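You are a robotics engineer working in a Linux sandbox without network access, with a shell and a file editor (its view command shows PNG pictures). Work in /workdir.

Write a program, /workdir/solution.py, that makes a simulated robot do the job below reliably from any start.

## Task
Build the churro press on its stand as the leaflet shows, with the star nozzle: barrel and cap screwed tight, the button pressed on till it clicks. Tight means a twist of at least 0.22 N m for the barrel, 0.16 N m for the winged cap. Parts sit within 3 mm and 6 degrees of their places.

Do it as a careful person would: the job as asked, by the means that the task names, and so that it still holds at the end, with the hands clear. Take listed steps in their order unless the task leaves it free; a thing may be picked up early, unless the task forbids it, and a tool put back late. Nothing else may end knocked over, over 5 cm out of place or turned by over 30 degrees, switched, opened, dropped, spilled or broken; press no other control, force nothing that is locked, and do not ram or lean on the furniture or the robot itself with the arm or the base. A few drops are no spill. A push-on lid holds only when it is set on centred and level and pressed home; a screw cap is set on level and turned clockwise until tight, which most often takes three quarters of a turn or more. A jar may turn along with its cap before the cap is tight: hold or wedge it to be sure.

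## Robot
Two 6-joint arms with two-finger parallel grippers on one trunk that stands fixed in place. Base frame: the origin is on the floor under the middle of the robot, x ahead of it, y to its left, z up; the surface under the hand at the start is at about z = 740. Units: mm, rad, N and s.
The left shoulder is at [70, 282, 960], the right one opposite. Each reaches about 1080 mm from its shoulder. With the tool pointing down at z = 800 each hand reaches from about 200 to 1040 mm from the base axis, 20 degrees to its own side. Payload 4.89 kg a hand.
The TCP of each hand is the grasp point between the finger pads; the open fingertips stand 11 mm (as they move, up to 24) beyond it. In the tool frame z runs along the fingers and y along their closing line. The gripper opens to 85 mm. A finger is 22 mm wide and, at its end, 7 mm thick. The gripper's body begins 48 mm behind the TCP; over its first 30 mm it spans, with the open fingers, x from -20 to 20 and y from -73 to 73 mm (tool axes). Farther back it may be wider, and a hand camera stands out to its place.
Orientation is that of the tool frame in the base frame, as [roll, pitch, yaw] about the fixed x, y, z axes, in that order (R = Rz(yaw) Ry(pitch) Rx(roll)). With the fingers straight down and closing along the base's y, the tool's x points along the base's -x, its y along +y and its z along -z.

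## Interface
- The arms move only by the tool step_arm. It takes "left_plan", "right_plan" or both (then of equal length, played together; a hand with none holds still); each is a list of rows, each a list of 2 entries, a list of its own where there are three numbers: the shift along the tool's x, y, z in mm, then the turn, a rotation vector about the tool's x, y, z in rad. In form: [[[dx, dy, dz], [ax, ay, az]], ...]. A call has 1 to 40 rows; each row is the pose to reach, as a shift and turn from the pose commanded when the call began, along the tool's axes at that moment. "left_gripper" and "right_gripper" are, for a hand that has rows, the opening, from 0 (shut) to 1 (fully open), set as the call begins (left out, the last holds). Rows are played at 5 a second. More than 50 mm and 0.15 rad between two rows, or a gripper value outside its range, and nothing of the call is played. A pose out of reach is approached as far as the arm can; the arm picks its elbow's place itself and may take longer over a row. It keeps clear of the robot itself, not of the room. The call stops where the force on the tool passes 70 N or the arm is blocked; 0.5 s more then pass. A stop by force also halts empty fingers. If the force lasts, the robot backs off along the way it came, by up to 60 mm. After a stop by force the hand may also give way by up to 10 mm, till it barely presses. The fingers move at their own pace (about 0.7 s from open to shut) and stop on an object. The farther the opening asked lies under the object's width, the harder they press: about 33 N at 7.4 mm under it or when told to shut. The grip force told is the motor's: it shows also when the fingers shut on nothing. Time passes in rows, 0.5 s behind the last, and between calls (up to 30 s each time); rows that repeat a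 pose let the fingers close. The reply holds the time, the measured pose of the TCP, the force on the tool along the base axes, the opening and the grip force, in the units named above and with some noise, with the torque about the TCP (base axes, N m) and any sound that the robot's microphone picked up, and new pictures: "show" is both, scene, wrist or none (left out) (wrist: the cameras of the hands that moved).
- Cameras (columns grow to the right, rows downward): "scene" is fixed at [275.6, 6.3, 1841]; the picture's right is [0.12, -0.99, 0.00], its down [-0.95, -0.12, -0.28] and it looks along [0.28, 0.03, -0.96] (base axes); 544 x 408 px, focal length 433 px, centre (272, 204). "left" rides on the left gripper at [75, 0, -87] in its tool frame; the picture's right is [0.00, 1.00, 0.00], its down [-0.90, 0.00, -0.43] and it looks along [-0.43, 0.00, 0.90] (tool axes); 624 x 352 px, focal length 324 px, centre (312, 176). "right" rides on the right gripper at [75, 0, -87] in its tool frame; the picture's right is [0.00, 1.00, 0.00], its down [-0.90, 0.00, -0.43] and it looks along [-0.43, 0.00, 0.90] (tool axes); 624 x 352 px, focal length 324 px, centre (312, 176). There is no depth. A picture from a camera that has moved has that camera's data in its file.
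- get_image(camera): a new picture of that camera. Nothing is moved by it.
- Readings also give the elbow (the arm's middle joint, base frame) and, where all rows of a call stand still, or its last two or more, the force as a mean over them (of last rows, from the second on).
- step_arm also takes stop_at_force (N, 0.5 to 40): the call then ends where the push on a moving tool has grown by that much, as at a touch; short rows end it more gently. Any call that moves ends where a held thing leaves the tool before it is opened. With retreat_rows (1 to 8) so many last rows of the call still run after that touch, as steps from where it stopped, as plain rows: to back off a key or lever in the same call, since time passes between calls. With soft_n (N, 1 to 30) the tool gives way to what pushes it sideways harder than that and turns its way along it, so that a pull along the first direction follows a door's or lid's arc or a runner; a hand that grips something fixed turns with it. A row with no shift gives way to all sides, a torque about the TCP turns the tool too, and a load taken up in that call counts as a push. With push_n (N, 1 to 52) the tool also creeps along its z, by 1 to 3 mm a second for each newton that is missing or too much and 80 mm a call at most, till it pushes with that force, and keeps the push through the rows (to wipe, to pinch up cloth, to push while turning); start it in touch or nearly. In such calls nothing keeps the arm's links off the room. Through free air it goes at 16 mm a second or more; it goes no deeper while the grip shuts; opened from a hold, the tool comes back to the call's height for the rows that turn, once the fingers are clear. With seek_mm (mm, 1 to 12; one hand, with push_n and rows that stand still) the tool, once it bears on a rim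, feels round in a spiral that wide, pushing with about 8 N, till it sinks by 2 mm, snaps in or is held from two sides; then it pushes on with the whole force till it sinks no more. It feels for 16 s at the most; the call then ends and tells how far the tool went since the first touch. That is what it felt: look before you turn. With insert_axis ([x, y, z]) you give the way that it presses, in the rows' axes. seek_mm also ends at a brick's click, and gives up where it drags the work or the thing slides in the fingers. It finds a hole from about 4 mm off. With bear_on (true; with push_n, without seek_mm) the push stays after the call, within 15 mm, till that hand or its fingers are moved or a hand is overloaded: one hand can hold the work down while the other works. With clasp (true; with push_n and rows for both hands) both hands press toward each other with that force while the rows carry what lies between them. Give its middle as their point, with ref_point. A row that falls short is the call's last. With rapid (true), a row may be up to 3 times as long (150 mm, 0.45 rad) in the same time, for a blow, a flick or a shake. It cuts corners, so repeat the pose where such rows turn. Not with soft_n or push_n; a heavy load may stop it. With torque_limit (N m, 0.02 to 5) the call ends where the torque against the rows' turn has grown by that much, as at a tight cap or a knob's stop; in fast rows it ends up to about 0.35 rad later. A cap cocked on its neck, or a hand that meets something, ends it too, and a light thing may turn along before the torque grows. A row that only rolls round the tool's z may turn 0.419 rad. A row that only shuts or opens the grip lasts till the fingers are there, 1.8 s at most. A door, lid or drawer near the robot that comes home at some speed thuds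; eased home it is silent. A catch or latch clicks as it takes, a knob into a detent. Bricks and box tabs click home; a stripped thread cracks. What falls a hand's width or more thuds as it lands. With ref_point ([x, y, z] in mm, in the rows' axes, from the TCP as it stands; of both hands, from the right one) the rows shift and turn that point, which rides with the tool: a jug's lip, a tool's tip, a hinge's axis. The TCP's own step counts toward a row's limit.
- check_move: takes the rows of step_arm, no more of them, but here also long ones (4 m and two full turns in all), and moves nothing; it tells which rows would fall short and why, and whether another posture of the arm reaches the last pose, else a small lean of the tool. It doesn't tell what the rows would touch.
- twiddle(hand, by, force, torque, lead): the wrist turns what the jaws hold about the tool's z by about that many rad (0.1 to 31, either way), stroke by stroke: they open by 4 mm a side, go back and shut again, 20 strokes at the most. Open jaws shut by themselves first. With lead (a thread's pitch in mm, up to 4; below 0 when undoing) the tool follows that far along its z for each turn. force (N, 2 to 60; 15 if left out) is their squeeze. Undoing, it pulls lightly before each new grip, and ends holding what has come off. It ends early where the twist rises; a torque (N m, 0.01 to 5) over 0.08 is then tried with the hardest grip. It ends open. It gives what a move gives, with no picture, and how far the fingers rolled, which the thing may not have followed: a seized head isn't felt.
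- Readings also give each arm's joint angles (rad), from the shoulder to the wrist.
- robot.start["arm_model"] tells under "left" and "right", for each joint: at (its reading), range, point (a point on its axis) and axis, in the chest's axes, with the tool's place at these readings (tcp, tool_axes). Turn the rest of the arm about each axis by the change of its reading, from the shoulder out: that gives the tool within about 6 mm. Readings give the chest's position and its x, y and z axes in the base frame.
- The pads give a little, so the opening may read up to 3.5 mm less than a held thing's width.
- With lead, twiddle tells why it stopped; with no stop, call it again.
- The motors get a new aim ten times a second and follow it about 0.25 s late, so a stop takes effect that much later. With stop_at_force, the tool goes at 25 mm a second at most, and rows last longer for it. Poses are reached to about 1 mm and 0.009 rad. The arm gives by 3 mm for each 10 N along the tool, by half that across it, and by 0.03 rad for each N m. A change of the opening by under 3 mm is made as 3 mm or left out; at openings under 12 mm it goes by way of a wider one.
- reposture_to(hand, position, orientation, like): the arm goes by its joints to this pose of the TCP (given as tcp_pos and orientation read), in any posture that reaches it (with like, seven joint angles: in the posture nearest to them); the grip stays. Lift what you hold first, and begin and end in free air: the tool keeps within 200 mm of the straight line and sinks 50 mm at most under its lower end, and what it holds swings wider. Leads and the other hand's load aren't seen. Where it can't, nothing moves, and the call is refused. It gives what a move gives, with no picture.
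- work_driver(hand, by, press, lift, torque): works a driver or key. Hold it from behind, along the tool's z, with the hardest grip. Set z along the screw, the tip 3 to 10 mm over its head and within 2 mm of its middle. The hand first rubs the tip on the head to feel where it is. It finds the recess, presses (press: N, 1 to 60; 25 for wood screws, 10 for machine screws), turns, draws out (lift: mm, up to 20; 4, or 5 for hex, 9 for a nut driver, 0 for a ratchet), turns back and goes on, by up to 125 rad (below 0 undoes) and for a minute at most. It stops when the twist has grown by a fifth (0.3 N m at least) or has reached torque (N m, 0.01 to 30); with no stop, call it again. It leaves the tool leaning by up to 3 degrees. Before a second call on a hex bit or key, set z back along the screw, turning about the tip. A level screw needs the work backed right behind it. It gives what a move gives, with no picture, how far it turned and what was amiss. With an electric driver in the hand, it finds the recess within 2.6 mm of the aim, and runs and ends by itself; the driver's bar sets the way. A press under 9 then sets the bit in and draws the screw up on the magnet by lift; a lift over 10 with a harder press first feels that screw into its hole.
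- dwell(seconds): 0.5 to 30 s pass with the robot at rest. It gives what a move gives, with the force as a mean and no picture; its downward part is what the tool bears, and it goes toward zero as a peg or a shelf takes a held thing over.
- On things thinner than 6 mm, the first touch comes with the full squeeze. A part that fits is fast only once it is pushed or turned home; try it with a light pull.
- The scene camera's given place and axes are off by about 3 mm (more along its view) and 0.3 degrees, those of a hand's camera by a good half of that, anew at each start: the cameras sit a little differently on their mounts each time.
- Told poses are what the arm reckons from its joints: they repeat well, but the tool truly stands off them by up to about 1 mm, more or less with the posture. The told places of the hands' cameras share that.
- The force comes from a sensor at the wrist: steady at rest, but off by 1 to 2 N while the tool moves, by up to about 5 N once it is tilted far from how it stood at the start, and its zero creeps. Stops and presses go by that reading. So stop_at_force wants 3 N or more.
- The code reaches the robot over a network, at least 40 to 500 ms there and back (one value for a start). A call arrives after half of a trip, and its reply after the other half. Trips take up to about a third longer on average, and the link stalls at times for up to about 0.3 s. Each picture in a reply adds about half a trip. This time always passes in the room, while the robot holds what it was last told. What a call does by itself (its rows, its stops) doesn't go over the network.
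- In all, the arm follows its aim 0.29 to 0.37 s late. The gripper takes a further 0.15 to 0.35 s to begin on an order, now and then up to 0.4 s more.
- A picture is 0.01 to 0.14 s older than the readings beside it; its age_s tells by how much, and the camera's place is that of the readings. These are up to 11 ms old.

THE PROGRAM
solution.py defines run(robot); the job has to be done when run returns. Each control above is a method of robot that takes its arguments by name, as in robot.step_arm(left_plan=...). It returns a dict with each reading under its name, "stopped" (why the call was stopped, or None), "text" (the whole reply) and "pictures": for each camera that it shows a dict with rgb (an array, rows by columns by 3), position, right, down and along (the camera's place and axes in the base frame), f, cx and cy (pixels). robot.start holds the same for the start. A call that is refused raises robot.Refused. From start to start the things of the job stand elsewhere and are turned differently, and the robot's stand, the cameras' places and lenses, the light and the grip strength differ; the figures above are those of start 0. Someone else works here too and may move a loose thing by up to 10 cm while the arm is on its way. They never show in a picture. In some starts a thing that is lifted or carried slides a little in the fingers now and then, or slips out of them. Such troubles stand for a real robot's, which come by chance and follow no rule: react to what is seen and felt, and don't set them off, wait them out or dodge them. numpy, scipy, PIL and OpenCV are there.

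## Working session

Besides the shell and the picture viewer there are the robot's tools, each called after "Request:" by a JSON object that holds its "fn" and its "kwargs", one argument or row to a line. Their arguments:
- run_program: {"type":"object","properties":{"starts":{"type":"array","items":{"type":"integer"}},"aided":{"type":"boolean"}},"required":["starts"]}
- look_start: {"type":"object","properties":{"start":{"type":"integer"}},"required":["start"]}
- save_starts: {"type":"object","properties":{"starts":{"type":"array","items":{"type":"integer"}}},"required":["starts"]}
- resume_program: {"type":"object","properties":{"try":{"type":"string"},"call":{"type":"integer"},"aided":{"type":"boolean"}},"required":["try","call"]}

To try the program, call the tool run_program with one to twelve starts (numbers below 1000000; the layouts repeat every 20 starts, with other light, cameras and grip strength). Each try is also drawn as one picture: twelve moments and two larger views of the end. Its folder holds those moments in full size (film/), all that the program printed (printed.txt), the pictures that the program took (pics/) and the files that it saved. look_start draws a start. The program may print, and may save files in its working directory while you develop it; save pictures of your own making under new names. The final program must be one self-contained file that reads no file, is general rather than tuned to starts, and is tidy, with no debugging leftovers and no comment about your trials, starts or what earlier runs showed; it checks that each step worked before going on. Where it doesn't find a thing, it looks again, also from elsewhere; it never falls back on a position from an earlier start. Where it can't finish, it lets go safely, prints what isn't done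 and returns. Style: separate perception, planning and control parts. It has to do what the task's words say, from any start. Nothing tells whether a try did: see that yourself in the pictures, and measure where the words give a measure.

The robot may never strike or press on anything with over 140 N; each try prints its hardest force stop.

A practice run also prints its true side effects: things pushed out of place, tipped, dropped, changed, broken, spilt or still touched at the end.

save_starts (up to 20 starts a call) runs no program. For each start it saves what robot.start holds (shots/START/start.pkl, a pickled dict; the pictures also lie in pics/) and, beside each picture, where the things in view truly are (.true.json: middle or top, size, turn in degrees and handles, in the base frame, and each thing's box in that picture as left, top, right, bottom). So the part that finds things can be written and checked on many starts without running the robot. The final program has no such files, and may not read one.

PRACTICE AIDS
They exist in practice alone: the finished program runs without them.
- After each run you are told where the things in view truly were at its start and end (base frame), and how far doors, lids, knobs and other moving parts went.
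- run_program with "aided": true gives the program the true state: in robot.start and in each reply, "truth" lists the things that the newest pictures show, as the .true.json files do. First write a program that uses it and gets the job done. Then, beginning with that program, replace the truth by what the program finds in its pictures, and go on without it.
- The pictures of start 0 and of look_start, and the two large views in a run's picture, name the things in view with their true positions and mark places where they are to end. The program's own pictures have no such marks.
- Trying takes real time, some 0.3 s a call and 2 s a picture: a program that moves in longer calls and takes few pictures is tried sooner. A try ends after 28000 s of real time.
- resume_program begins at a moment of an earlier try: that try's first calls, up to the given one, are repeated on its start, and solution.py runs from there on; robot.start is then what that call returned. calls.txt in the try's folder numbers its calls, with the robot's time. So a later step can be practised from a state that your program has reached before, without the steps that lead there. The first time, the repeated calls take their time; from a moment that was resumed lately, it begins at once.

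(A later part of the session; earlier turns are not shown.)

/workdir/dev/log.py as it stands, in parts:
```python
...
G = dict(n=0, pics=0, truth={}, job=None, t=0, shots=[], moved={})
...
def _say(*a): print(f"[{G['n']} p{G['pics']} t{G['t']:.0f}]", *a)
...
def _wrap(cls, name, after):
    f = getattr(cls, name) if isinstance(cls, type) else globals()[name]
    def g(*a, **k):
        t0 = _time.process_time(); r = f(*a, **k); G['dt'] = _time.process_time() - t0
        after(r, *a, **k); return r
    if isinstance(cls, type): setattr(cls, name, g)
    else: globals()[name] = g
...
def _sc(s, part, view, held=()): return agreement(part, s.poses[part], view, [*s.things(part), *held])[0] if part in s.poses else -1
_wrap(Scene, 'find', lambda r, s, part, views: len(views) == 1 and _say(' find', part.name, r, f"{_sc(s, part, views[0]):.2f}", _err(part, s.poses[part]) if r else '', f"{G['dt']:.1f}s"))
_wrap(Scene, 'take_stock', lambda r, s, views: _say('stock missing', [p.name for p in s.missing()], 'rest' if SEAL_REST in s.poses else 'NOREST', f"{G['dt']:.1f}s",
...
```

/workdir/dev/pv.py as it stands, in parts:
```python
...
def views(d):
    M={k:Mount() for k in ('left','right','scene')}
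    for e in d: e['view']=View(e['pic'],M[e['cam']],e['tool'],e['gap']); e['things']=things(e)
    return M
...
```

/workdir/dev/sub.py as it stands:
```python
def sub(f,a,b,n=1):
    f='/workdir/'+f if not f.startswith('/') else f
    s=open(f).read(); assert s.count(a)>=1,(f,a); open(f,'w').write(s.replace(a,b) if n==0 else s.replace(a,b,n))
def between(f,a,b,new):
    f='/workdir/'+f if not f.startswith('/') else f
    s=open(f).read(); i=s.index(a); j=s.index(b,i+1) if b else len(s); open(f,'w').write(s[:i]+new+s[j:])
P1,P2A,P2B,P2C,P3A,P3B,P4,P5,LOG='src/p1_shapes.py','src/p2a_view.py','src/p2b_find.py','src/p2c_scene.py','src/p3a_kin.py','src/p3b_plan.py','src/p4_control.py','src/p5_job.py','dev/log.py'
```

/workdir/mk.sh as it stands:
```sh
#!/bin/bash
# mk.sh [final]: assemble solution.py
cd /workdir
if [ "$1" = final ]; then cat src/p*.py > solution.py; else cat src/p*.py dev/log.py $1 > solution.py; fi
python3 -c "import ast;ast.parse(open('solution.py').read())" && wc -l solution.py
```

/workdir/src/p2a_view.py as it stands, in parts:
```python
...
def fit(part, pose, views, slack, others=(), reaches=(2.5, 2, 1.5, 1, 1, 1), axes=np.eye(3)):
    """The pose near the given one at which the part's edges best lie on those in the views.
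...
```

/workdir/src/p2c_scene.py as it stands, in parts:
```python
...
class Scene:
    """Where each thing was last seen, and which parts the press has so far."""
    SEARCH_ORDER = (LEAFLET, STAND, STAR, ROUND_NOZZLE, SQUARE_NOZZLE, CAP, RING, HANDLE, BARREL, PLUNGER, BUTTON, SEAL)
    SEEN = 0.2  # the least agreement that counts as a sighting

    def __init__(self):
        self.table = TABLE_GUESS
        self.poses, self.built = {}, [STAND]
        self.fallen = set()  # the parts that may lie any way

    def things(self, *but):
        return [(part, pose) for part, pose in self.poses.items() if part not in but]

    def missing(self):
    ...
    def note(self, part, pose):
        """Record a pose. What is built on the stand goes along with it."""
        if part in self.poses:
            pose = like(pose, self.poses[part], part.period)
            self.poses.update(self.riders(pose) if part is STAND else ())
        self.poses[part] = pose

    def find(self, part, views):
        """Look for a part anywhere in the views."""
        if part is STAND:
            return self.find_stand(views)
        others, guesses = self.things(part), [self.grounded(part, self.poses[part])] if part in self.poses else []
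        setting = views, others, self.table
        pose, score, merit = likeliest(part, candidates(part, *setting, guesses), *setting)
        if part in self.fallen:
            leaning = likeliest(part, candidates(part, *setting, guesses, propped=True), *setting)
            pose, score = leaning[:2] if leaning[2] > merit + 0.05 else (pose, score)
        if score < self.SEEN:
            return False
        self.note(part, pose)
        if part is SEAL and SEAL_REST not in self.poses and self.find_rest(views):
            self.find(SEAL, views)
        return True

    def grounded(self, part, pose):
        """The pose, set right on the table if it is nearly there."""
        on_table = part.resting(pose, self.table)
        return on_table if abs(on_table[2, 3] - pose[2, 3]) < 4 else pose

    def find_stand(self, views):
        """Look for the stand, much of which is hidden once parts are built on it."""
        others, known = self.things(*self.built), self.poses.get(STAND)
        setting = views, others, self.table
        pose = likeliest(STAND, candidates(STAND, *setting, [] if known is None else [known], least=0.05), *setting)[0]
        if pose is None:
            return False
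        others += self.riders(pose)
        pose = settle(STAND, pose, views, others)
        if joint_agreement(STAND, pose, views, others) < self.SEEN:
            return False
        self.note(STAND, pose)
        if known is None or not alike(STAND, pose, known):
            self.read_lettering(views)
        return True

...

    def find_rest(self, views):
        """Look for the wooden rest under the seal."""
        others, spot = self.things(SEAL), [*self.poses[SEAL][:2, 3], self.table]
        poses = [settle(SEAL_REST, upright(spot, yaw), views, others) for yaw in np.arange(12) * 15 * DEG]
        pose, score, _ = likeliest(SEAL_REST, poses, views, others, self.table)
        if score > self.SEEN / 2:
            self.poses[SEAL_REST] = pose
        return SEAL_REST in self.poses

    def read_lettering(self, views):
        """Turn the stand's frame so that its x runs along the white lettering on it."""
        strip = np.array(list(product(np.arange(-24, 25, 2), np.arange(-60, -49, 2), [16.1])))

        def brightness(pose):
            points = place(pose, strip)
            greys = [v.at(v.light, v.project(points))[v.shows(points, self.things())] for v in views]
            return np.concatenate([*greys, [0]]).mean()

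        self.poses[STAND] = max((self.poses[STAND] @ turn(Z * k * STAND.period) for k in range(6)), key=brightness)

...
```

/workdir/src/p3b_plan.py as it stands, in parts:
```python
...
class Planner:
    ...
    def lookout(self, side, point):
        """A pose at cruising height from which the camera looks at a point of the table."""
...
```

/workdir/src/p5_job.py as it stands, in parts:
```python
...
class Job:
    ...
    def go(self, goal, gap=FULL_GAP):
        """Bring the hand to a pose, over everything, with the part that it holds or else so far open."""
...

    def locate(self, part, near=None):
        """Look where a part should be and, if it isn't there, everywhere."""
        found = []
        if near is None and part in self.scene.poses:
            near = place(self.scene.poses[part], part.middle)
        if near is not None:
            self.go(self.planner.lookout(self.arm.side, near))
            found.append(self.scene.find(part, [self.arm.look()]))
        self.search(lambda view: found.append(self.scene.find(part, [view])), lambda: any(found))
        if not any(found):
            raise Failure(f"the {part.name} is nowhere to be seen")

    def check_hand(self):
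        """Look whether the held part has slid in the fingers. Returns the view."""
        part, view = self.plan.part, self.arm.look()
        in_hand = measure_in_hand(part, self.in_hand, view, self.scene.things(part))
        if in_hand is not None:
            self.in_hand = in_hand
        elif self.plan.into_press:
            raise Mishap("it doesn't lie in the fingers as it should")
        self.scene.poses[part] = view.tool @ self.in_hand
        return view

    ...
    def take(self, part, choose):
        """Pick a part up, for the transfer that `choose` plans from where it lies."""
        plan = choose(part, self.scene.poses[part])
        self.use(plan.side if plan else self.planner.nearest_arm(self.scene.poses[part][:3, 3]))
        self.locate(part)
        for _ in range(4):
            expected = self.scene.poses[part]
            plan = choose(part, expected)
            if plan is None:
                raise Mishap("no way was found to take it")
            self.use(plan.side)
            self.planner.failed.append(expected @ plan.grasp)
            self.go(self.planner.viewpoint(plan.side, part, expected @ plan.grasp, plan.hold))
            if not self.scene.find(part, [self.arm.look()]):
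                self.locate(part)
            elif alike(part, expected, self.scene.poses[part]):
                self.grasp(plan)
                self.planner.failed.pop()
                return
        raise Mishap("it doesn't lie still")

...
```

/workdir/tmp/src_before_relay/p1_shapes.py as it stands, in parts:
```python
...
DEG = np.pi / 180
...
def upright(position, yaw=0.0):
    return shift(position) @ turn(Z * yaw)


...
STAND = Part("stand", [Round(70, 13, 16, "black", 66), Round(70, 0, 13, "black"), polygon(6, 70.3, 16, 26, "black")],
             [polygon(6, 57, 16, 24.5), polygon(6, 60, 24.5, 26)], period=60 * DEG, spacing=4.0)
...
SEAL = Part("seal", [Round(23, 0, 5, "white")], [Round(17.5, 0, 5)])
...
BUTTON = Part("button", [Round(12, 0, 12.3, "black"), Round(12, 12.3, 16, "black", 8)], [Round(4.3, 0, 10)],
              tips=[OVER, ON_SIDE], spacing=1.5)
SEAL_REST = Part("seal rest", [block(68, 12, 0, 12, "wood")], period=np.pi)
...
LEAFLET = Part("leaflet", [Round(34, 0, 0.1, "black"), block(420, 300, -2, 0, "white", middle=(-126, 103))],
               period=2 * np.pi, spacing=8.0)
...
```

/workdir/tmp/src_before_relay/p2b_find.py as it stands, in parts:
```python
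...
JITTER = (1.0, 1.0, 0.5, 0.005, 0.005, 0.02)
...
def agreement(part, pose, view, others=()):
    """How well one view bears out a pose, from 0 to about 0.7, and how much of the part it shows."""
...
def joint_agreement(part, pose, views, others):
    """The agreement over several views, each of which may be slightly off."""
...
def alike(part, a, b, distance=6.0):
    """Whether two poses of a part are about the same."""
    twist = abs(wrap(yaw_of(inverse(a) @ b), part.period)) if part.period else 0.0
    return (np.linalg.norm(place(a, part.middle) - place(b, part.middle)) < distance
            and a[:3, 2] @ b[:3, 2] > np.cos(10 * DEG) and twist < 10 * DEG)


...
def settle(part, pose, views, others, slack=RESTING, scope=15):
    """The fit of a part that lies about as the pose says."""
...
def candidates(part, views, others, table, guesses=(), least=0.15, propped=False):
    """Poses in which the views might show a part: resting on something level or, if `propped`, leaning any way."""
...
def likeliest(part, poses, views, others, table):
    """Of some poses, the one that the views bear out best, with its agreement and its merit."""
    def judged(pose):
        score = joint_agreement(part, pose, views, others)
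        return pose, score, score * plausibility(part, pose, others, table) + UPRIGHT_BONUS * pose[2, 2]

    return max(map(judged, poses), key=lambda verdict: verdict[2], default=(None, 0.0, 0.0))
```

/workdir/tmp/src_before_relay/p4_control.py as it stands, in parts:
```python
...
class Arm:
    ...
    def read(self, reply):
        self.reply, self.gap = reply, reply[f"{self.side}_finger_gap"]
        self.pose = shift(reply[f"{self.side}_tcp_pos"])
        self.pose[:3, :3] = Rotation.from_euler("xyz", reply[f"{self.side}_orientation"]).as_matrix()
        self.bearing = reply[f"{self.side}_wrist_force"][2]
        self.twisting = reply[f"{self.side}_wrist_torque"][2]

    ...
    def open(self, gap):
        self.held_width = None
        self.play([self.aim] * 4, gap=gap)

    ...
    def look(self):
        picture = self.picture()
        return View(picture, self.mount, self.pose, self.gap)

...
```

```bash
cd /workdir && cat src/p2a_view.py src/p3a_kin.py
```

```text
# ======================================================================================
# Perception: pictures, and the fit of a part's model to them
# ======================================================================================

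PAINTS = {  # hue, how far it may be off (both in degrees), and the least saturation
    "red": (-3, 16, 0.25), "wood": (26, 12, 0.25), "yellow": (48, 11, 0.4), "green": (125, 35, 0.2), "blue": (218, 22, 0.35)}


class Sight:
    """What a camera can see from one pose of its hand."""

    def __init__(self, picture, mount, tool=np.eye(4), gap=None):
        self.tool, self.pose = tool, tool @ mount
        self.eye, self.back = self.pose[:3, 3], inverse(self.pose)
        self.f, self.centre = picture["f"], np.array([picture["cx"], picture["cy"]]) - 0.5
        self.clear = np.zeros(np.shape(picture["rgb"])[:2], np.uint8)
        self.clear[2:-2, 2:-2] = 1
        for piece in [] if gap is None else finger_pieces(gap) + body_pieces()[:1]:
            self.blot(self.clear, place(tool, piece), 4)

    def project(self, points):
        q = place(self.back, points)
        return self.centre + self.f * q[..., :2] / np.maximum(q[..., 2:], 5)

    def hull(self, corners):
        return cv2.convexHull(np.clip(self.project(corners), -3000, 3000).astype(np.float32))

    def blot(self, mask, corners, margin):
        """Clear the mask where a convex body is, and a margin of pixels round it."""
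        hull = np.round(self.hull(corners)).astype(np.int32)
        cv2.fillConvexPoly(mask, hull, 0)
        cv2.polylines(mask, [hull], True, 0, 2 * margin)

    def on_level(self, pixel, z):
        """Where the ray through a pixel meets a level plane."""
        ray = self.pose[:3, :3] @ np.append((pixel - self.centre) / self.f, 1)
        return self.eye + ray * (z - self.eye[2]) / min(ray[2], -1e-3)

    def at(self, image, pixels):
        """An image's values at the nearest pixels, or at the nearest border."""
        column, row = np.clip(np.round(pixels), 0, np.array(self.clear.shape[::-1]) - 1).astype(int).T
        return image[row, column]

    def shows(self, points, things):
        """Whether each point is in the picture and hidden by neither the gripper nor a thing."""
        shown, eye = self.at(self.clear, self.project(points)) > 0, self.eye
        rays = unit(points - eye)
        for part, pose in things:
            middle = place(pose, part.middle) - eye
            near = shown & (middle @ middle - (rays @ middle) ** 2 < part.radius ** 2)
            if near.any():
                back = inverse(pose)
                shown[near] = ~part.hides(place(back, points[near]), place(back, eye))
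        return shown

    def worth(self, part, pose, others):
        """How good a sight of a part this is: the steeper, and the more of each colour shows, the better."""
        facing = ~part.hides(part.skin, place(inverse(pose), self.eye))
        shown, colours = self.shows(place(pose, part.skin[facing]), others), part.skin_colours[facing]
        shares = np.array([shown[colours == colour].mean() for colour in set(colours)])
        return np.log(shares + 0.02).sum() + 2 * unit(self.eye - place(pose, part.middle))[2]


class View(Sight):
    """One picture, with its colours given relative to the grey table."""

    def __init__(self, picture, *where):
        super().__init__(picture, *where)
        rgb = cv2.GaussianBlur(np.asarray(picture["rgb"], np.float32), (0, 0), 0.7)
        self.colour = rgb / self.table_colour(rgb)
        self.slopes = [cv2.Sobel(self.colour, -1, dx, 1 - dx, scale=1 / 8) for dx in (1, 0)]
        self.light = cv2.blur(self.colour.mean(2), (5, 5))
        self.masks = self.colour_masks()

    def table_colour(self, rgb):
        pixels = rgb[self.clear > 0][::7] + 1
        level = pixels.mean(1)
        bright = pixels[level > np.percentile(level, 40)]
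        return np.median(bright / bright.mean(1, keepdims=True), 0) * np.percentile(level, 60)

    def colour_masks(self):
        hue, saturation, _ = cv2.split(cv2.cvtColor(self.colour + 0.01, cv2.COLOR_RGB2HSV))
        masks = {name: (np.abs(wrap(hue - middle, 360)) < span) & (saturation > least)
                 for name, (middle, span, least) in PAINTS.items()}
        grey = self.colour.mean(2)
        coarse = np.where(self.clear > 0, grey, 1.0)[::6, ::6]
        around = cv2.medianBlur(np.clip(coarse * 80, 0, 255).astype(np.uint8), 13).astype(np.float32) / 80
        around = cv2.resize(around, grey.shape[::-1])
        masks["steel"] = saturation < 0.27
        masks["black"] = masks["steel"] & (grey < 0.56 * np.maximum(around, 0.9))
        masks["white"] = masks["steel"] & (grey > 1.17 * np.minimum(around, 1.0))
        masks["bright"] = masks["steel"] & (grey > 1.17 * around)
        masks["mirror"] = np.ones_like(masks["steel"])
        masks["plain"] = (saturation < 0.16) & (grey > 0.55)
        return masks

    def edge_profiles(self, pixels, normals, span):
        """Offset and contrast of the edge, if any, at each whole step along each normal."""
        steps = np.arange(-span - 1, span + 2)
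        grid = (pixels[:, None] + normals[:, None] * steps[:, None]).astype(np.float32)
        gx, gy = (cv2.remap(g, grid[..., 0], grid[..., 1], cv2.INTER_CUBIC) for g in self.slopes)
        nx, ny = normals.T[:, :, None, None].astype(np.float32)
        across, along = (np.sqrt((g * g).sum(2)) for g in (gx * nx + gy * ny, gx * ny - gy * nx))
        before, here, after = across[:, :-2], across[:, 1:-1], across[:, 2:]
        peak = (here >= before) & (here > after)
        offsets = steps[1:-1] + peak * 0.5 * (after - before) / np.maximum(2 * here - before - after, 1e-6)
        light = cv2.remap(self.light, grid[:, 1:-1, 0], grid[:, 1:-1, 1], cv2.INTER_LINEAR)
        return offsets, peak * np.maximum(here - 1.5 * along[:, 1:-1] - 0.008, 0) / (light + 0.2)


class Trace:
    """The edges of a part that one view should show."""
    FAIR_CONTRAST = 0.04

    def __init__(self, part, pose, view, others):
        points, directions = part.edges_from(place(inverse(pose), view.eye))
        shown = view.shows(place(pose, points), [(part, pose), *others])
        self.view, self.points, self.directions = view, points[shown], directions[shown]

    def profiles(self, pose, span):
        """Each sample's place, the pixels that it moves by per mm, and the edges across it."""
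        view, points = self.view, place(pose, self.points)
        pixels = view.project(points)
        tangents = view.project(points + 0.1 * self.directions @ pose[:3, :3].T) - pixels
        normals = unit(tangents) @ np.array([[0, 1], [-1, 0]])
        q = place(view.back, points)
        slopes = np.column_stack([normals, -(normals * q[:, :2]).sum(1) / q[:, 2]]) * view.f / q[:, 2:]
        return points, slopes @ view.pose[:3, :3].T, *view.edge_profiles(pixels, normals, span)

    def match(self, pose, reach):
        """As profiles, but with the offset and the weight of each sample's likeliest edge."""
        points, slopes, offsets, contrast = self.profiles(pose, int(reach + 1.9))
        best = np.arange(len(points)), np.argmax(np.sqrt(contrast) * np.exp(-(offsets / reach) ** 2), 1)
        offsets, contrast = offsets[best], contrast[best]
        return points, slopes, offsets, contrast / (contrast + self.FAIR_CONTRAST) / (1 + (offsets / (0.6 * reach)) ** 2) ** 2


def traces_of(part, pose, views, others):
    return [t for t in (Trace(part, pose, view, others) for view in views) if len(t.points) > 5]


def vote(part, pose, views, others, freedoms, span=14):
    """The pose, moved by that mix of the freedoms (rows of six) which lays most edges on edges.

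    A freedom's length is the most that may be taken of it.
    """
    pivot, rows, votes = place(pose, part.middle), [], []
    for trace in traces_of(part, pose, views, others):
        points, slopes, _, contrast = trace.profiles(pose, span)
        rows.append(motion_rows(points, slopes, pivot) @ np.transpose(freedoms))
        votes.append(ndimage.convolve1d(contrast / (contrast + Trace.FAIR_CONTRAST), [0.6, 1, 0.6], mode="constant"))
    if not rows:
        return pose
    skip = sum(map(len, rows)) // 250 + 1
    rows, votes = np.vstack(rows)[::skip], np.pad(np.vstack(votes)[::skip], ((0, 0), (1, 1)))
    pixels = np.maximum(np.percentile(np.abs(rows), 90, axis=0), 1e-3)
    grids = [np.linspace(-1, 1, 2 * int(min(p, span - 3) / 1.3) + 1) * min(1, (span - 3) / p) * (p > 1.3) for p in pixels]
    mixes = np.stack(np.meshgrid(*grids), -1).reshape(-1, len(grids))
    columns = np.clip(np.rint(mixes @ rows.T).astype(int) + span + 1, 0, 2 * span + 2)
    tally = votes[np.arange(len(rows)), columns].sum(1) * (1 - 0.03 * (mixes ** 2).sum(1))
    return nudged(pose, mixes[np.argmax(tally)] @ np.array(freedoms), pivot)


def motion_rows(points, slopes, pivot):
    return np.hstack([slopes, np.cross(points - pivot, slopes)])


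def fit(part, pose, views, slack, others=(), reaches=(2.5, 2, 1.5, 1, 1, 1), axes=np.eye(3)):
    """The pose near the given one at which the part's edges best lie on those in the views.

    `slack` is how far the pose may be off, as three shifts and three turns along the `axes`.
    `reaches` are the distances, in pixels, over which edges are matched round by round.
    """
    prior = np.kron(np.eye(2), axes.T) / np.array(slack)[:, None]
    moved, traces = np.zeros(6), []
    for count, reach in enumerate(reaches):
        if count % 2 == 0:
            traces = traces_of(part, pose, views, others)
        pivot = place(pose, part.middle)
        matrix, vector = prior.T @ prior, -prior.T @ prior @ moved
        for trace in traces:
            points, slopes, offsets, weight = trace.match(pose, reach)
            rows = motion_rows(points, slopes, pivot)
            matrix += rows.T @ (rows * weight[:, None]) / reach
            vector += rows.T @ (offsets * weight) / reach
        step = np.linalg.solve(matrix, vector)
        moved += step
        pose = nudged(pose, step[:6], pivot)
    return pose


def told_mount(picture, tool):
    """The camera's pose in the tool frame, as the robot tells it."""
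    down, along = unit(np.array(picture["down"])), unit(np.array(picture["along"]))
    return inverse(tool) @ frame(picture["position"], unit(down - along * (down @ along)), along)


def true_mount(pictures, mount):
    """The camera's pose in the tool frame as the open fingers show it, and how well they match."""
    fingers, pose, views = FingerEdges(), np.eye(4), [View(picture, mount) for picture in pictures]
    for _ in range(2):
        pose = vote(fingers, pose, views, (), np.diag([4, 4, 8, 0, 0, 0])[:3], span=24)
    pose = fit(fingers, pose, views, (3, 3, 3, 0.003, 0.003, 0.003), reaches=(3, 2, 2, 1.5, 1, 1, 1, 1))
    return inverse(pose) @ mount, np.mean([t.match(pose, 1)[3].mean() for t in traces_of(fingers, pose, views, ())] or [0])


# ======================================================================================
# Planning: reach, clearance, paths and grasps
# ======================================================================================

class Kinematics:
    """Closed-form model of one arm in its working posture: elbow up, wrist pointing outward."""
    TWIST_LIMIT = 168 * DEG
    STRETCH_MARGIN, LEAST_STRETCH = 10.0, 190.0
    KEEP_OFF = 220.0  # from the other arm's parked hand

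    def __init__(self, model, chest):
        point, axis = np.array(model["point"]) + chest, np.array(model["axis"])

        def span(a, b):
            return np.linalg.norm(np.cross(point[b] - point[a], axis[1]))

        self.base = point[0]
        self.neighbour = self.base[:2] * [1, -1] + [250, 0]
        self.upper, self.fore = span(1, 3), span(3, 4)
        self.side_offset = (point[6] - point[0]) @ axis[1]
        self.wrist_offset = abs((point[6] - point[5]) @ axis[5])
        self.tool_length = abs((np.array(model["tcp"]) + chest - point[5]) @ axis[6])

    def wrist(self, position, approach):
        """The wrist's middle, the normal of the arm's plane and the wrist's outward axis."""
        middle = position - self.tool_length * approach
        out = middle - self.base
        radius = np.maximum(np.hypot(out[..., 0], out[..., 1]), abs(self.side_offset) + 1)
        azimuth = np.arctan2(out[..., 1], out[..., 0]) - np.arcsin(self.side_offset / radius)
        normal = np.stack([-np.sin(azimuth), np.cos(azimuth), np.zeros_like(azimuth)], -1)
        return middle, normal, unit(np.cross(approach, normal))

    def twist(self, poses):
        """Angle of the last joint, anticlockwise from behind the tool; 0 with the camera inward."""
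        _, _, outward = self.wrist(poses[..., :3, 3], poses[..., :3, 2])
        return np.arctan2((outward * poses[..., :3, 1]).sum(-1) * -1, -(outward * poses[..., :3, 0]).sum(-1))

    def pose(self, position, approach, twist):
        _, _, outward = self.wrist(position, approach)
        ahead = np.cos(twist) * outward + np.sin(twist) * np.cross(outward, approach)
        return frame(position, np.cross(ahead, approach), approach)

    def joints(self, poses):
        """Places of the elbow and the three wrist joints, and whether each pose is in reach."""
        approach = poses[:, :3, 2]
        third, normal, outward = self.wrist(poses[:, :3, 3], approach)
        second = third - self.wrist_offset * outward
        first = second - self.side_offset * normal
        stretch = np.linalg.norm(first - self.base, axis=1)
        along = unit(first - self.base)
        foot = (self.upper ** 2 - self.fore ** 2 + stretch ** 2) / (2 * stretch)
        rise = np.sqrt(np.maximum(self.upper ** 2 - foot ** 2, 0))
        elbow = self.base + along * foot[:, None] + np.cross(along, normal) * rise[:, None]
        ahead = (np.cross(normal, Z) * (first - self.base)).sum(1)
        apart = np.linalg.norm(np.array([first, second, third, poses[:, :3, 3]])[..., :2] - self.neighbour, axis=2).min(0)
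        reached = ((self.LEAST_STRETCH < stretch) & (stretch < self.upper + self.fore - self.STRETCH_MARGIN)
                   & (ahead > 120) & (apart > self.KEEP_OFF)
                   & (np.abs((approach * normal).sum(1)) < 0.92) & (np.abs(self.twist(poses)) < self.TWIST_LIMIT))
        return (elbow, first, second, third), reached

    def reaches(self, *poses):
        return self.joints(np.array(poses))[1].all()

    def blend(self, start, end, share):
        """A pose on the straight way from start to end that keeps the last joint in its range."""
        mix = start * (1 - share) + end * share
        return self.pose(mix[:3, 3], unit(mix[:3, 2]), self.twist(start) * (1 - share) + self.twist(end) * share)

    def between(self, start, end, step, angle_step):
        """Poses from after start to end, no farther apart than the steps."""
        swing = np.arccos(np.clip(start[:3, 2] @ end[:3, 2], -1, 1))
        count = int(np.ceil(max(np.linalg.norm(end[:3, 3] - start[:3, 3]) / step, swing / angle_step, 1e-6)))
        while True:
            poses = [self.blend(start, end, share) for share in np.arange(count + 1) / count]
            cosine = min((np.trace(a[:3, :3].T @ b[:3, :3]) - 1) / 2 for a, b in zip(poses, poses[1:]))
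            excess = np.arccos(np.clip(cosine, -1, 1)) / angle_step
            if excess <= 1:
                return poses[1:]
            count = int(count * excess) + 1
```

```bash
cd /workdir && cat dev/t15.py dev/rv.py dev/st.py dev/t14.py; ls runs | tail -30
```

```text
# stats of confirm scores and of far finds of other loose things in working views
exec(open('/workdir/dev/rv.py').read())
import re,collections
rows=[]
for d in sorted(glob.glob('/workdir/runs/'+sys.argv[1]+'*')):
    run=d.split('/')[-1]; V=load(run); L=open(d+'/log.txt').read()
    last={}
    ns=sorted({int(m) for m in re.findall(r'p(\d+) t\d+\]  find',L)})
    for n in sorted(V):
        last.update(truth(V[n]))
        if n not in ns or not V[n]['part']: continue
        v,T,e=view(V,n); s=scene_of(e)
        for p in Scene.SEARCH_ORDER[1:]:
            if p in s.built[1:] or p.name==e['part'] or p not in s.poses: continue
            o=s.things(p); pose=s.poses[p]
            t0=time.process_time()
            sc,sh=agreement(p,fit(p,pose,[v],JITTER,o,(3,1.5)),v,o)
            err=np.linalg.norm(place(pose,p.middle)[:2]-last[p]['centre'][:2]) if p in last else -1
            far=None
            if sc<0.2:
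                c,score,_=likeliest(p,candidates(p,[v],o,740),[v],o,740)
                if c is not None: far=(round(score,2),round(np.linalg.norm(place(c,p.middle)-last[p]['centre'])) if p in last else -1)
            rows.append((run[4:],n,p.name,round(sc,2),round(sh,2),round(err),far,round(time.process_time()-t0,1)))
pickle.dump(rows,open(f'/workdir/tmp/t15_{sys.argv[2]}.pkl','wb'))
# replay stored views: exec this, then V=load(run); v,things,e=view(V,n)
import sys,time,glob,pickle,cv2,numpy as np
for f in sorted(glob.glob('/workdir/src/p[123]*.py')): exec(compile(open(f).read(),f,'exec'))
np.set_printoptions(precision=2,suppress=True,linewidth=170)
PARTS={p.name:p for p in (*PRESS,*BYSTANDERS,LEAFLET)}
TN={'churro press stand':STAND,'nozzle ring':RING,'star nozzle':STAR,'white seal':SEAL,'barrel':BARREL,'plunger':PLUNGER,'winged cap':CAP,'wooden handle':HANDLE,'black button':BUTTON,'seal rest':SEAL_REST,'round nozzle':ROUND_NOZZLE,'square nozzle':SQUARE_NOZZLE}
def load(run): return pickle.load(open((glob.glob(f'/workdir/runs/{run}/views.pkl')+glob.glob(f'/workdir/runs/{run}*/views.pkl'))[0],'rb'))
def view(V,n):
    e=V[n]; pic={**e['pic'],'rgb':cv2.imdecode(e['pic']['rgb'],1)}
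    things={PARTS[k]:q for k,q in e['things'].items()}
    if e['in_hand'] is not None: things[PARTS[e['part']]]=e['tool']@e['in_hand']
    return View(pic,e['mount'],e['tool'],e['gap']),things,e
def scene_of(e):
    s=Scene(); s.poses={PARTS[k]:q for k,q in e['things'].items()}; s.built=[PARTS[k] for k in e['built']]; s.table=e['table']; return s
def truth(e): return {TN[t['name']]:t for t in e['truth'] or [] if t['name'] in TN}
def draw(view,items,centre=None,size=(624,352),zoom=1,gain=130,others=()):
    im=np.clip(view.colour*gain,0,255).astype(np.uint8)[:,:,::-1].copy(); im[view.clear==0,0]=120
    c=view.project(centre) if centre is not None else view.centre
    h=size if isinstance(size,tuple) else (size,size)
    o=c-np.array(h)/2
    A=np.array([[zoom,0,-o[0]*zoom],[0,zoom,-o[1]*zoom]],float)
    out=cv2.warpAffine(im,A,(int(h[0]*zoom),int(h[1]*zoom)),flags=cv2.INTER_CUBIC)
    for part,pose in items:
        t=Trace(part,pose,view,[o_ for o_ in list(items)+list(others) if o_[0] is not part])
        if len(t.points)<3: continue
        pts,sl,off,w=t.match(pose,1.0)
        for p,ww in zip(view.project(pts),w):
            cv2.circle(out,tuple(np.round((p-o)*zoom*16).astype(int)),int(16*(1.2 if zoom>1.5 else 0.6)),(0,255,0) if ww>0.25 else (255,0,255),-1,cv2.LINE_AA,4)
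    return out[::-1,::-1].copy()
def sheet(ims,cols,out='/workdir/tmp/a.png'):
    ims=list(ims)
    while len(ims)%cols: ims.append(np.zeros_like(ims[0]))
    cv2.imwrite(out,np.vstack([np.hstack(ims[k:k+cols]) for k in range(0,len(ims),cols)]))
# st.py RUNGLOB : notable events
import sys,glob,re
for d in sorted(glob.glob(f'/workdir/runs/{sys.argv[1]}*'),key=lambda d:(d.split('/')[-1][:3],int(d.split('start')[-1]))):
    try: L=open(d+'/log.txt').read().split('\n')
    except FileNotFoundError: continue
    ev=[];part=''
    for l in L:
        m=re.match(r'\[(\d+) p(\d+) t(\d+)\] +(.*)',l)
        if m:
            p,b=m[2],m[4]
            if b.startswith('=='): part=b[3:].split()[-1]
            elif 'OTHER' in b: ev.append(f'{part}@p{p}:'+b[:70])
            elif b.startswith('hand SLID'):
                v=re.findall(r'\[([^\]]*)\]',b); ev.append(f"{part}@p{p}:slid({','.join(v[0].split())};{','.join(v[1].split())})")
            elif b.startswith('hand NONE'): ev.append(f'{part}@p{p}:handNONE')
            elif b.startswith('push') and 'seek' in b: ev.append(f'{part}@p{p}:seek')
            elif b.startswith('find') and 'False' in b: ev.append(f'{part}@p{p}:notfound')
            elif b.startswith('seated') and 'False' in b: ev.append(f'{part}@p{p}:notseated')
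            elif b.startswith('stock') and ('missing []' not in b or 'err' in b): ev.append(b[:110])
            elif b.startswith('!') and 'snap' not in b and 'first touch' not in b and 'sank' not in b: ev.append(f'{part}@p{p}:'+b[:90])
            elif b.startswith('END'): ev.append(f't{m[3]} {b}')
        elif l and not l.startswith('The churro'): ev.append(f'"{l[:80]}"')
    out=[]
    for e in ev:
        if not out or re.sub(r'@p\d+','',out[-1])!=re.sub(r'@p\d+','',e): out.append(e)
    print(d.split('/')[-1],' | '.join(out if len(out)<16 else out[:13]+['...']+out[-2:]))
import sys,glob,re,pickle,numpy as np
for d in sorted(glob.glob(f'/workdir/runs/{sys.argv[1]}*')):
    L=open(d+'/log.txt').read()
    if '== wooden' not in L: continue
    s=L[L.index('== winged'):L.index('== wooden')]
    sc=[(float(a),float(b),float(m),float(h)) for a,b,m,h in re.findall(r'screw (\S+)/(\S+) M (\S+) h(\S+)',s)]
    V=pickle.load(open(d+'/views.pkl','rb')); ns=[int(n) for n in re.findall(r'\[\d+ p(\d+) ',s)]
    def tr(n,name): return [t['yaw'] for t in V[n]['truth'] if t['name']==name][0]
    n1=ns[-1]; n0=n1-1
    st=tr(n1,'churro press stand'); w=lambda a:(a+90)%180-90
    print(d[-11:],'turned %.2f'%sum(x[0] for x in sc),'first',sc[0],'lastM',sc[-1][2],'n',len(sc),'start %.0f end %.0f'%(w(tr(n0,'winged cap')-st),w(tr(n1,'winged cap')-st)),'barrel',tr(n1,'barrel')-tr(n0,'barrel'),'ring',tr(n1,'nozzle ring')-tr(n0,'nozzle ring'), re.findall(r'touch True h(\S+)',s)[-1])
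032_start14
032_start15
032_start16
032_start17
032_start18
032_start19
032_start6
032_start7
033_start13
033_start18
033_start40
033_start41
033_start42
033_start7
034_start42
034_start43
034_start44
034_start45
034_start46
034_start47
034_start48
034_start49
034_start50
034_start51
034_start52
034_start53
035_start44
036_start44
037_start41
038_start41
```

```bash
cd /workdir && grep -H "OTHER MOVED" runs/0[23]*/log.txt | sed 's/runs.//; s/.log.txt//' | cut -c1-130 | head -40; echo; grep -l "doesn't lie still\|isn't where it was" runs/0[23]*/log.txt | wc -l; ls runs/034_start50
```

```text
026_start4:[40 p13 t100]   OTHER MOVED stand [814.0, 62.0, 769.0] [814.0, 62.0, 753.0]
027_start4:[41 p13 t99]   OTHER MOVED stand [814.0, 62.0, 769.0] [814.0, 62.0, 753.0]
028_start4:[41 p13 t101]   OTHER MOVED stand [814.0, 62.0, 769.0] [815.0, 63.0, 753.0]
028_start9:[47 p15 t129]   OTHER MOVED stand [825.0, -132.0, 770.0] [825.0, -133.0, 753.0]
034_start44:[41 p13 t102]   OTHER MOVED stand [815.0, 63.0, 770.0] [815.0, 63.0, 753.0]
034_start49:[38 p13 t95]   OTHER MOVED stand [811.0, -55.0, 770.0] [810.0, -55.0, 753.0]
034_start51:[39 p13 t106]   OTHER MOVED stand [718.0, 12.0, 769.0] [717.0, 12.0, 753.0]
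034_start51:[66 p20 t171]   OTHER MOVED barrel [561.0, 58.0, 764.0] [495.0, 122.0, 764.0]
034_start52:[25 p10 t70]   OTHER MOVED star nozzle [463.0, 259.0, 745.0] [433.0, 352.0, 745.0]

12
calls.txt
film
film.png
log.txt
pics
printed.txt
solution.py
views.pkl
```

```bash
cd /workdir && cat > tmp/e.py <<'EOF'
exec(open('dev/sub.py').read())
sub(P2C,'''    SEEN = 0.2  # the least agreement that counts as a sighting
''','''    SEEN = 0.2  # the least agreement that counts as a sighting
    SURE = 0.3  # and the least for a thing that may not be in view at all
''')
sub(P2C,'''        self.fallen = set()  # the parts that may lie any way
''','''        self.fallen = set()  # the parts that may lie any way
        self.strayed = set()  # the things that aren't where they were last seen
''')
sub(P2C,'''        self.poses[part] = pose

    def find(self, part, views):
        """Look for a part anywhere in the views."""
        if part is STAND:
            return self.find_stand(views)
''','''        self.poses[part] = pose
        self.strayed.discard(part)

    def find(self, part, views, least=SEEN):
        """Look for a part anywhere in the views."""
        if part is STAND:
            return self.find_stand(views, least)
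''')
sub(P2C,'''        if score < self.SEEN:
            return False
        self.note(part, pose)
        if part is SEAL''','''        if score < (self.SURE if part is BUTTON else least):  # holes and shadows look much like the button
            return False
        self.note(part, pose)
        if part is SEAL''')
sub(P2C,'def find_stand(self, views):','def find_stand(self, views, least):')
sub(P2C,'if joint_agreement(STAND, pose, views, others) < self.SEEN:','if joint_agreement(STAND, pose, views, others) < least:')
sub(P2C,'''    def find_rest(self, views):''','''    def review(self, view, part):
        """Check a view of one part for signs that other loose things have been moved."""
        for thing, pose in self.things(part, LEAFLET, SEAL_REST, *self.built[1:]):
            others = self.things(thing)
            score, share = agreement(thing, fit(thing, pose, [view], JITTER, others, (3, 1.5)), view, others)
            if score < self.SEEN / 2.5:
                found = self.find(thing, [view], self.SURE)
                if not alike(thing, pose, self.poses[thing]) if found else share > 0.7:
                    self.strayed.add(thing)

    def find_rest(self, views):''')
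EOF
python3 tmp/e.py; grep -n "SEAL_REST" src/*.py | cut -c1-150
```

```text
src/p1_shapes.py:285:SEAL_REST = Part("seal rest", [block(68, 12, 0, 12, "wood")], period=np.pi)
src/p1_shapes.py:295:BYSTANDERS = (SEAL_REST, ROUND_NOZZLE, SQUARE_NOZZLE)
src/p2c_scene.py:54:        if part is SEAL and SEAL_REST not in self.poses and self.find_rest(views):
src/p2c_scene.py:86:        for thing, pose in self.things(part, LEAFLET, SEAL_REST, *self.built[1:]):
src/p2c_scene.py:97:        poses = [settle(SEAL_REST, upright(spot, yaw), views, others) for yaw in np.arange(12) * 15 * DEG]
src/p2c_scene.py:98:        pose, score, _ = likeliest(SEAL_REST, poses, views, others, self.table)
src/p2c_scene.py:100:            self.poses[SEAL_REST] = pose
src/p2c_scene.py:101:        return SEAL_REST in self.poses
```

```bash
cd /workdir && cat > tmp/e.py <<'EOF'
exec(open('dev/sub.py').read())
between(P2C,'    def find(self, part, views, least=SEEN):','    def grounded(','''    def find(self, part, views, least=SEEN):
        """Look for a part anywhere in the views."""
        found = self.find_stand(views, least) if part is STAND else self.find_loose(part, views, least)
        if found and part is SEAL and self.find_rest(views):
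            self.find_loose(SEAL, views, least)
        return found

    def find_loose(self, part, views, least):
        others, guesses = self.things(part), [self.grounded(part, self.poses[part])] if part in self.poses else []
        setting = views, others, self.table
        pose, score, merit = likeliest(part, candidates(part, *setting, guesses), *setting)
        if part in self.fallen:
            leaning = likeliest(part, candidates(part, *setting, guesses, propped=True), *setting)
            pose, score = leaning[:2] if leaning[2] > merit + 0.05 else (pose, score)
        if score < (self.SURE if part is BUTTON else least):  # holes and shadows look much like the button
            return False
        self.note(part, pose)
        return True

''')
between(P2C,'    def find_rest(self, views):','    def read_lettering(','''    def find_rest(self, views):
        """Look for the wooden rest under the seal. Returns whether it is there and wasn't known to be."""
        others, spot = self.things(SEAL, SEAL_REST), [*self.poses[SEAL][:2, 3], self.table]
        if SEAL_REST in self.poses and np.linalg.norm(self.poses[SEAL_REST][:3, 3] - spot) < 25:
            return False
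        poses = [settle(SEAL_REST, upright(spot, yaw), views, others) for yaw in np.arange(12) * 15 * DEG]
        pose, score, _ = likeliest(SEAL_REST, poses, views, others, self.table)
        if score > self.SEEN / 2:
            self.poses[SEAL_REST] = pose
        return score > self.SEEN / 2

''')
sub(P5,'''            self.go(self.planner.lookout(self.arm.side, near))
            found.append(self.scene.find(part, [self.arm.look()]))
''','''            self.go(self.planner.lookout(self.arm.side, near))
            found.append(self.look_for(part))
''')
sub(P5,'''    def locate(self, part, near=None):''','''    def look_for(self, part):
        """Look for a part from here, with an eye on the things round it. Returns whether it was found."""
        view = self.arm.look()
        found = self.scene.find(part, [view])
        self.scene.review(view, part)
        return found

    def locate(self, part, near=None):''')
sub(P5,'''        for _ in range(4):
            expected = self.scene.poses[part]
''','''        for _ in range(4):
            self.follow_strays()
            expected = self.scene.poses[part]
''')
sub(P5,'''            if not self.scene.find(part, [self.arm.look()]):
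                self.locate(part)
            elif alike(part, expected, self.scene.poses[part]):''','''            if not self.look_for(part):
                self.locate(part)
            elif alike(part, expected, self.scene.poses[part]) and not self.scene.strayed:''')
sub(P5,'''    def check_hand(self):''','''    def follow_strays(self):
        """Find the things again that someone has moved, since they may now be in the way."""
        for thing in list(self.scene.strayed):
            self.scene.strayed.discard(thing)
            with suppress(Failure):
                self.locate(thing)

    def check_hand(self):''')
sub(LOG,"_wrap(Scene, 'find', lambda r, s, part, views: len(views) == 1 and","_wrap(Scene, 'review', lambda r, s, view, part: (s.strayed or G['dt'] > 4) and _say(' review STRAYED', [p.name for p in s.strayed], f\"{G['dt']:.1f}s\"))\n_wrap(Scene, 'find', lambda r, s, part, views, *a: len(views) == 1 and (r or not a) and")
sub('dev/st.py',"elif 'OTHER' in b:","elif 'OTHER' in b or 'STRAYED' in b:")
EOF
python3 tmp/e.py; ./mk.sh
```

```text
1934 solution.py
```

Request:
{"fn": "run_program", "kwargs": {
  "starts": [51,52,53,48],
  "aided": true
}}

```text
start 51: the program ran to its end; ended at 947 s after 414 calls; force stops 0; side effects: none; picture: runs/039_start51/film.png
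truly, at the start (base frame, mm): churro press stand middle [897.0, 11.0, 753.0], turned 4.0 degrees; nozzle ring middle [776.0, 462.0, 754.0], turned -134.0 degrees; star nozzle middle [664.0, 126.0, 745.0], turned -119.0 degrees; white seal middle [600.0, 300.0, 754.0], turned -116.0 degrees; plunger middle [756.0, 110.0, 837.0], turned -101.0 degrees; wooden handle middle [569.0, -283.0, 748.0], turned -90.0 degrees; barrel middle [561.0, 58.0, 764.0], turned 98.0 degrees; winged cap middle [696.0, -115.0, 749.0], turned 19.0 degrees; black button middle [835.0, -166.0, 748.0], turned 7.0 degrees; seal rest middle [600.0, 300.0, 746.0], turned -116.0 degrees; round nozzle middle [720.0, 260.0, 745.0], turned -90.0 degrees; square nozzle middle [800.0, 305.0, 745.0], turned -90.0 degrees
truly, at the end (base frame, mm): churro press stand middle [715.0, 12.0, 753.0], turned 4.0 degrees; nozzle ring middle [715.0, 12.0, 770.0], turned -178.0 degrees; plunger middle [715.0, 12.0, 872.0], turned -110.0 degrees; wooden handle middle [716.0, 12.0, 951.0], turned 5.0 degrees; barrel middle [715.0, 12.0, 840.0], turned 64.0 degrees; winged cap middle [715.0, 12.0, 902.0], turned 5.0 degrees; black button middle [715.0, 12.0, 967.0], turned 20.0 degrees
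stand: it slipped out of the fingers
stand: it slipped out of the fingers
[414 p72 t947] END built 9 cpu 57

start 52: the program ran to its end; ended at 876 s after 397 calls; force stops 0; side effects: none; picture: runs/039_start52/film.png
truly, at the start (base frame, mm): churro press stand middle [691.0, 11.0, 753.0], turned -90.0 degrees; nozzle ring middle [540.0, 174.0, 754.0], turned -83.0 degrees; star nozzle middle [463.0, 259.0, 745.0], turned 58.0 degrees; white seal middle [629.0, 316.0, 754.0], turned -62.0 degrees; plunger middle [704.0, -167.0, 837.0], turned 171.0 degrees; wooden handle middle [571.0, -114.0, 748.0], turned -73.0 degrees; barrel middle [895.0, 5.0, 764.0], turned -89.0 degrees; winged cap middle [926.0, -167.0, 749.0], turned -82.0 degrees; black button middle [534.0, -226.0, 748.0], turned -85.0 degrees; seal rest middle [629.0, 316.0, 746.0], turned -62.0 degrees; round nozzle middle [670.0, 210.0, 745.0], turned -90.0 degrees; square nozzle middle [750.0, 255.0, 745.0], turned -90.0 degrees
truly, at the end (base frame, mm): churro press stand middle [691.0, 11.0, 753.0], turned -90.0 degrees; nozzle ring middle [691.0, 10.0, 770.0], turned -91.0 degrees; wooden handle middle [691.0, 11.0, 951.0], turned -89.0 degrees; barrel middle [691.0, 10.0, 840.0], turned 141.0 degrees; winged cap middle [691.0, 10.0, 902.0], turned -90.0 degrees; black button middle [691.0, 11.0, 967.0], turned -64.0 degrees
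barrel: the fingers met something on their way in
wooden handle: it slipped out of the fingers
wooden handle: it slipped out of the fingers
[397 p74 t876] END built 9 cpu 62

start 53: the program ran to its end; ended at 956 s after 466 calls; force stops 0; side effects: none; picture: runs/039_start53/film.png
truly, at the start (base frame, mm): churro press stand middle [789.0, 124.0, 753.0], turned 7.0 degrees; nozzle ring middle [778.0, 420.0, 754.0], turned -147.0 degrees; star nozzle middle [513.0, 193.0, 745.0], turned 130.0 degrees; white seal middle [574.0, 294.0, 754.0], turned -75.0 degrees; plunger middle [583.0, -73.0, 837.0], turned 143.0 degrees; wooden handle middle [814.0, -315.0, 748.0], turned 142.0 degrees; barrel middle [956.0, 28.0, 764.0], turned 178.0 degrees; winged cap middle [773.0, -57.0, 749.0], turned 159.0 degrees; black button middle [909.0, -150.0, 748.0], turned -94.0 degrees; seal rest middle [574.0, 294.0, 746.0], turned -75.0 degrees; round nozzle middle [770.0, 260.0, 745.0], turned -90.0 degrees; square nozzle middle [850.0, 305.0, 745.0], turned -90.0 degrees; leaflet middle [1032.0, 346.0, 873.0], turned -86.0 degrees
truly, at the end (base frame, mm): churro press stand middle [789.0, 124.0, 753.0], turned 6.0 degrees; nozzle ring middle [789.0, 124.0, 770.0], turned -175.0 degrees; plunger middle [790.0, 124.0, 872.0], turned 76.0 degrees; wooden handle middle [790.0, 124.0, 951.0], turned -175.0 degrees; barrel middle [789.0, 124.0, 840.0], turned -175.0 degrees; winged cap middle [789.0, 124.0, 902.0], turned -175.0 degrees; black button middle [790.0, 124.0, 967.0], turned -63.0 degrees; seal rest middle [575.0, 291.0, 746.0], turned -78.0 degrees
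[466 p74 t956] END built 9 cpu 63

start 48: the program ran to its end; ended at 803 s after 366 calls; force stops 0; side effects: none; picture: runs/039_start48/film.png
truly, at the start (base frame, mm): churro press stand middle [613.0, 5.0, 753.0], turned 149.0 degrees; nozzle ring middle [790.0, 39.0, 754.0], turned 171.0 degrees; star nozzle middle [610.0, 161.0, 745.0], turned -142.0 degrees; white seal middle [697.0, 321.0, 754.0], turned -112.0 degrees; plunger middle [777.0, -346.0, 837.0], turned -132.0 degrees; wooden handle middle [424.0, -90.0, 748.0], turned -43.0 degrees; barrel middle [533.0, -342.0, 764.0], turned 179.0 degrees; winged cap middle [746.0, -230.0, 749.0], turned 65.0 degrees; black button middle [660.0, -361.0, 748.0], turned 179.0 degrees; round nozzle middle [720.0, 160.0, 745.0], turned -90.0 degrees; seal rest middle [697.0, 321.0, 746.0], turned -112.0 degrees; square nozzle middle [800.0, 205.0, 745.0], turned -90.0 degrees
truly, at the end (base frame, mm): churro press stand middle [613.0, 5.0, 753.0], turned 149.0 degrees; nozzle ring middle [613.0, 5.0, 770.0], turned 148.0 degrees; wooden handle middle [613.0, 5.0, 951.0], turned -48.0 degrees; barrel middle [613.0, 5.0, 840.0], turned -152.0 degrees; winged cap middle [613.0, 5.0, 902.0], turned -33.0 degrees; black button middle [612.0, 5.0, 967.0], turned -142.0 degrees
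seal: no way was found to take it
[366 p70 t803] END built 9 cpu 46
```

```bash
cd /workdir && python3 dev/st.py 039; python3 dev/t14.py 039; sed -n '/== barrel/,/== plunger/p' runs/039_start53/log.txt | grep screw | cut -c1-90 | awk 'NR<8 || NR%3==0' | head -50
```

```text
039_start48 stock missing ['seal'] NOREST 12.1s [] standyaw 149 149.0 | @p9:notfound | stock missing ['seal'] NOREST 0.0s [] standyaw 149 149.0 | @p10:notfound | stock missing ['seal'] NOREST 0.0s [] standyaw 149 149.0 | @p11:notfound | stock missing ['seal'] NOREST 0.0s [] standyaw 149 149.0 | seal@p31:notfound | "seal: no way was found to take it" | t803 END built 9 cpu 46 
039_start51 stand@p11:! stopped in row 3 (right hand): the held thing left the tool   | "stand: it slipped out of the fingers" | stand@p15:! stopped in row 3 (right hand): the held thing left the tool   | "stand: it slipped out of the fingers" | ring@p21:OTHER MOVED stand [717.0, 11.0, 769.0] [717.0, 12.0, 753.0] | ring@p25:seek | barrel@p42:slid(-3.,-0.1,-2.1;0.,0.1,-0.1) | t947 END built 9 cpu 57 
039_start52 "barrel: the fingers met something on their way in" | plunger@p46:slid(-0.1,0.4,7.5;-0.2,-0.3,-0.) | handle@p57:! stopped in row 7 (right hand): the held thing left the tool   | "wooden handle: it slipped out of the fingers" | handle@p61:slid(-3.2,-0.2,3.4;-0.1,-2.5,0.) | handle@p61:! stopped in row 8 (right hand): the held thing left the tool   | "wooden handle: it slipped out of the fingers" | t876 END built 9 cpu 62 
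039_start53 barrel@p32:slid(0.5,-0.1,0.3;-0.1,0.3,0.2) | plunger@p42:slid(0.1,0.,3.6;-0.,0.8,0.) | t956 END built 9 cpu 63 
039_start48 turned 12.87 first (1.92, 1.92, 0.06, 5.2) lastM 0.51 n 49 start 4 end -2 barrel -6.0 ring -1.0 6.3
039_start51 turned 12.60 first (2.62, 2.62, 0.02, 4.7) lastM 0.52 n 31 start 3 end 1 barrel -1.0 ring 0.0 6.0
039_start52 turned 12.79 first (4.1, 4.1, 0.06, 4.0) lastM 0.53 n 44 start 4 end 0 barrel -4.0 ring 0.0 6.0
039_start53 turned 12.68 first (3.23, 3.23, 0.06, 6.8) lastM 0.41 n 69 start 2 end -1 barrel -3.0 ring 0.0 8.4
[128 p37 t297]  screw 2.70/2.71 M 0.03 h6.8 [ 0.2 -2.1 -0.2] 
[138 p37 t325]  screw 5.76/5.76 M 0.02 h3.8 [ 1.3 -2.4  2.1] 
[148 p37 t354]  screw 5.76/5.76 M 0.02 h1.1 [ 1.1 -1.7  2.1] 
[156 p37 t375]  screw 1.23/1.23 M 0.02 h0.2 [-0.1 -0.5  3.3] 
[158 p37 t382]  screw 0.39/0.60 M -0.02 h0.0 [ 1.7 -1.8  0.4] STOP
[159 p37 t383]  screw 0.00/0.01 M 0.21 h0.0 [ 1.5 -1.8 -0.2] 
[160 p37 t384]  screw 0.01/0.01 M 0.28 h0.0 [ 1.8 -1.8  0.2] 
[162 p37 t386]  screw 0.01/0.01 M 0.27 h0.0 [ 1.8 -1.4 -0.3] 
[165 p37 t389]  screw 0.02/0.01 M 0.21 h0.0 [ 0.5 -1.2  0.2] 
[168 p37 t392]  screw 0.02/0.01 M 0.16 h0.0 [ 0.5 -1.4 -0.1] 
[171 p37 t395]  screw 0.02/0.01 M 0.12 h0.0 [ 1.9 -0.3  0.1] 
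[174 p37 t398]  screw 0.02/0.01 M 0.24 h0.1 [1.9 0.8 0.2] 
[177 p37 t402]  screw 0.02/0.01 M 0.44 h0.1 [ 1.3 -0.3 -0.7] 
[180 p37 t404]  screw 0.02/0.01 M 0.43 h0.1 [ 1.2 -0.6 -0.3] 
[183 p37 t408]  screw 0.01/0.01 M 0.39 h0.1 [ 0.8 -0.7 -0.2] 
[186 p37 t411]  screw 0.02/0.01 M 0.38 h0.0 [ 1.  -1.5 -0.3] 
[189 p37 t414]  screw 0.02/0.01 M 0.34 h0.0 [ 0.9 -1.2 -0.6] 
[192 p37 t417]  screw 0.02/0.01 M 0.3 h0.0 [ 1.2 -1.  -0.6] 
[195 p37 t420]  screw 0.02/0.01 M 0.26 h0.0 [ 0.6 -1.6 -0.4] 
```

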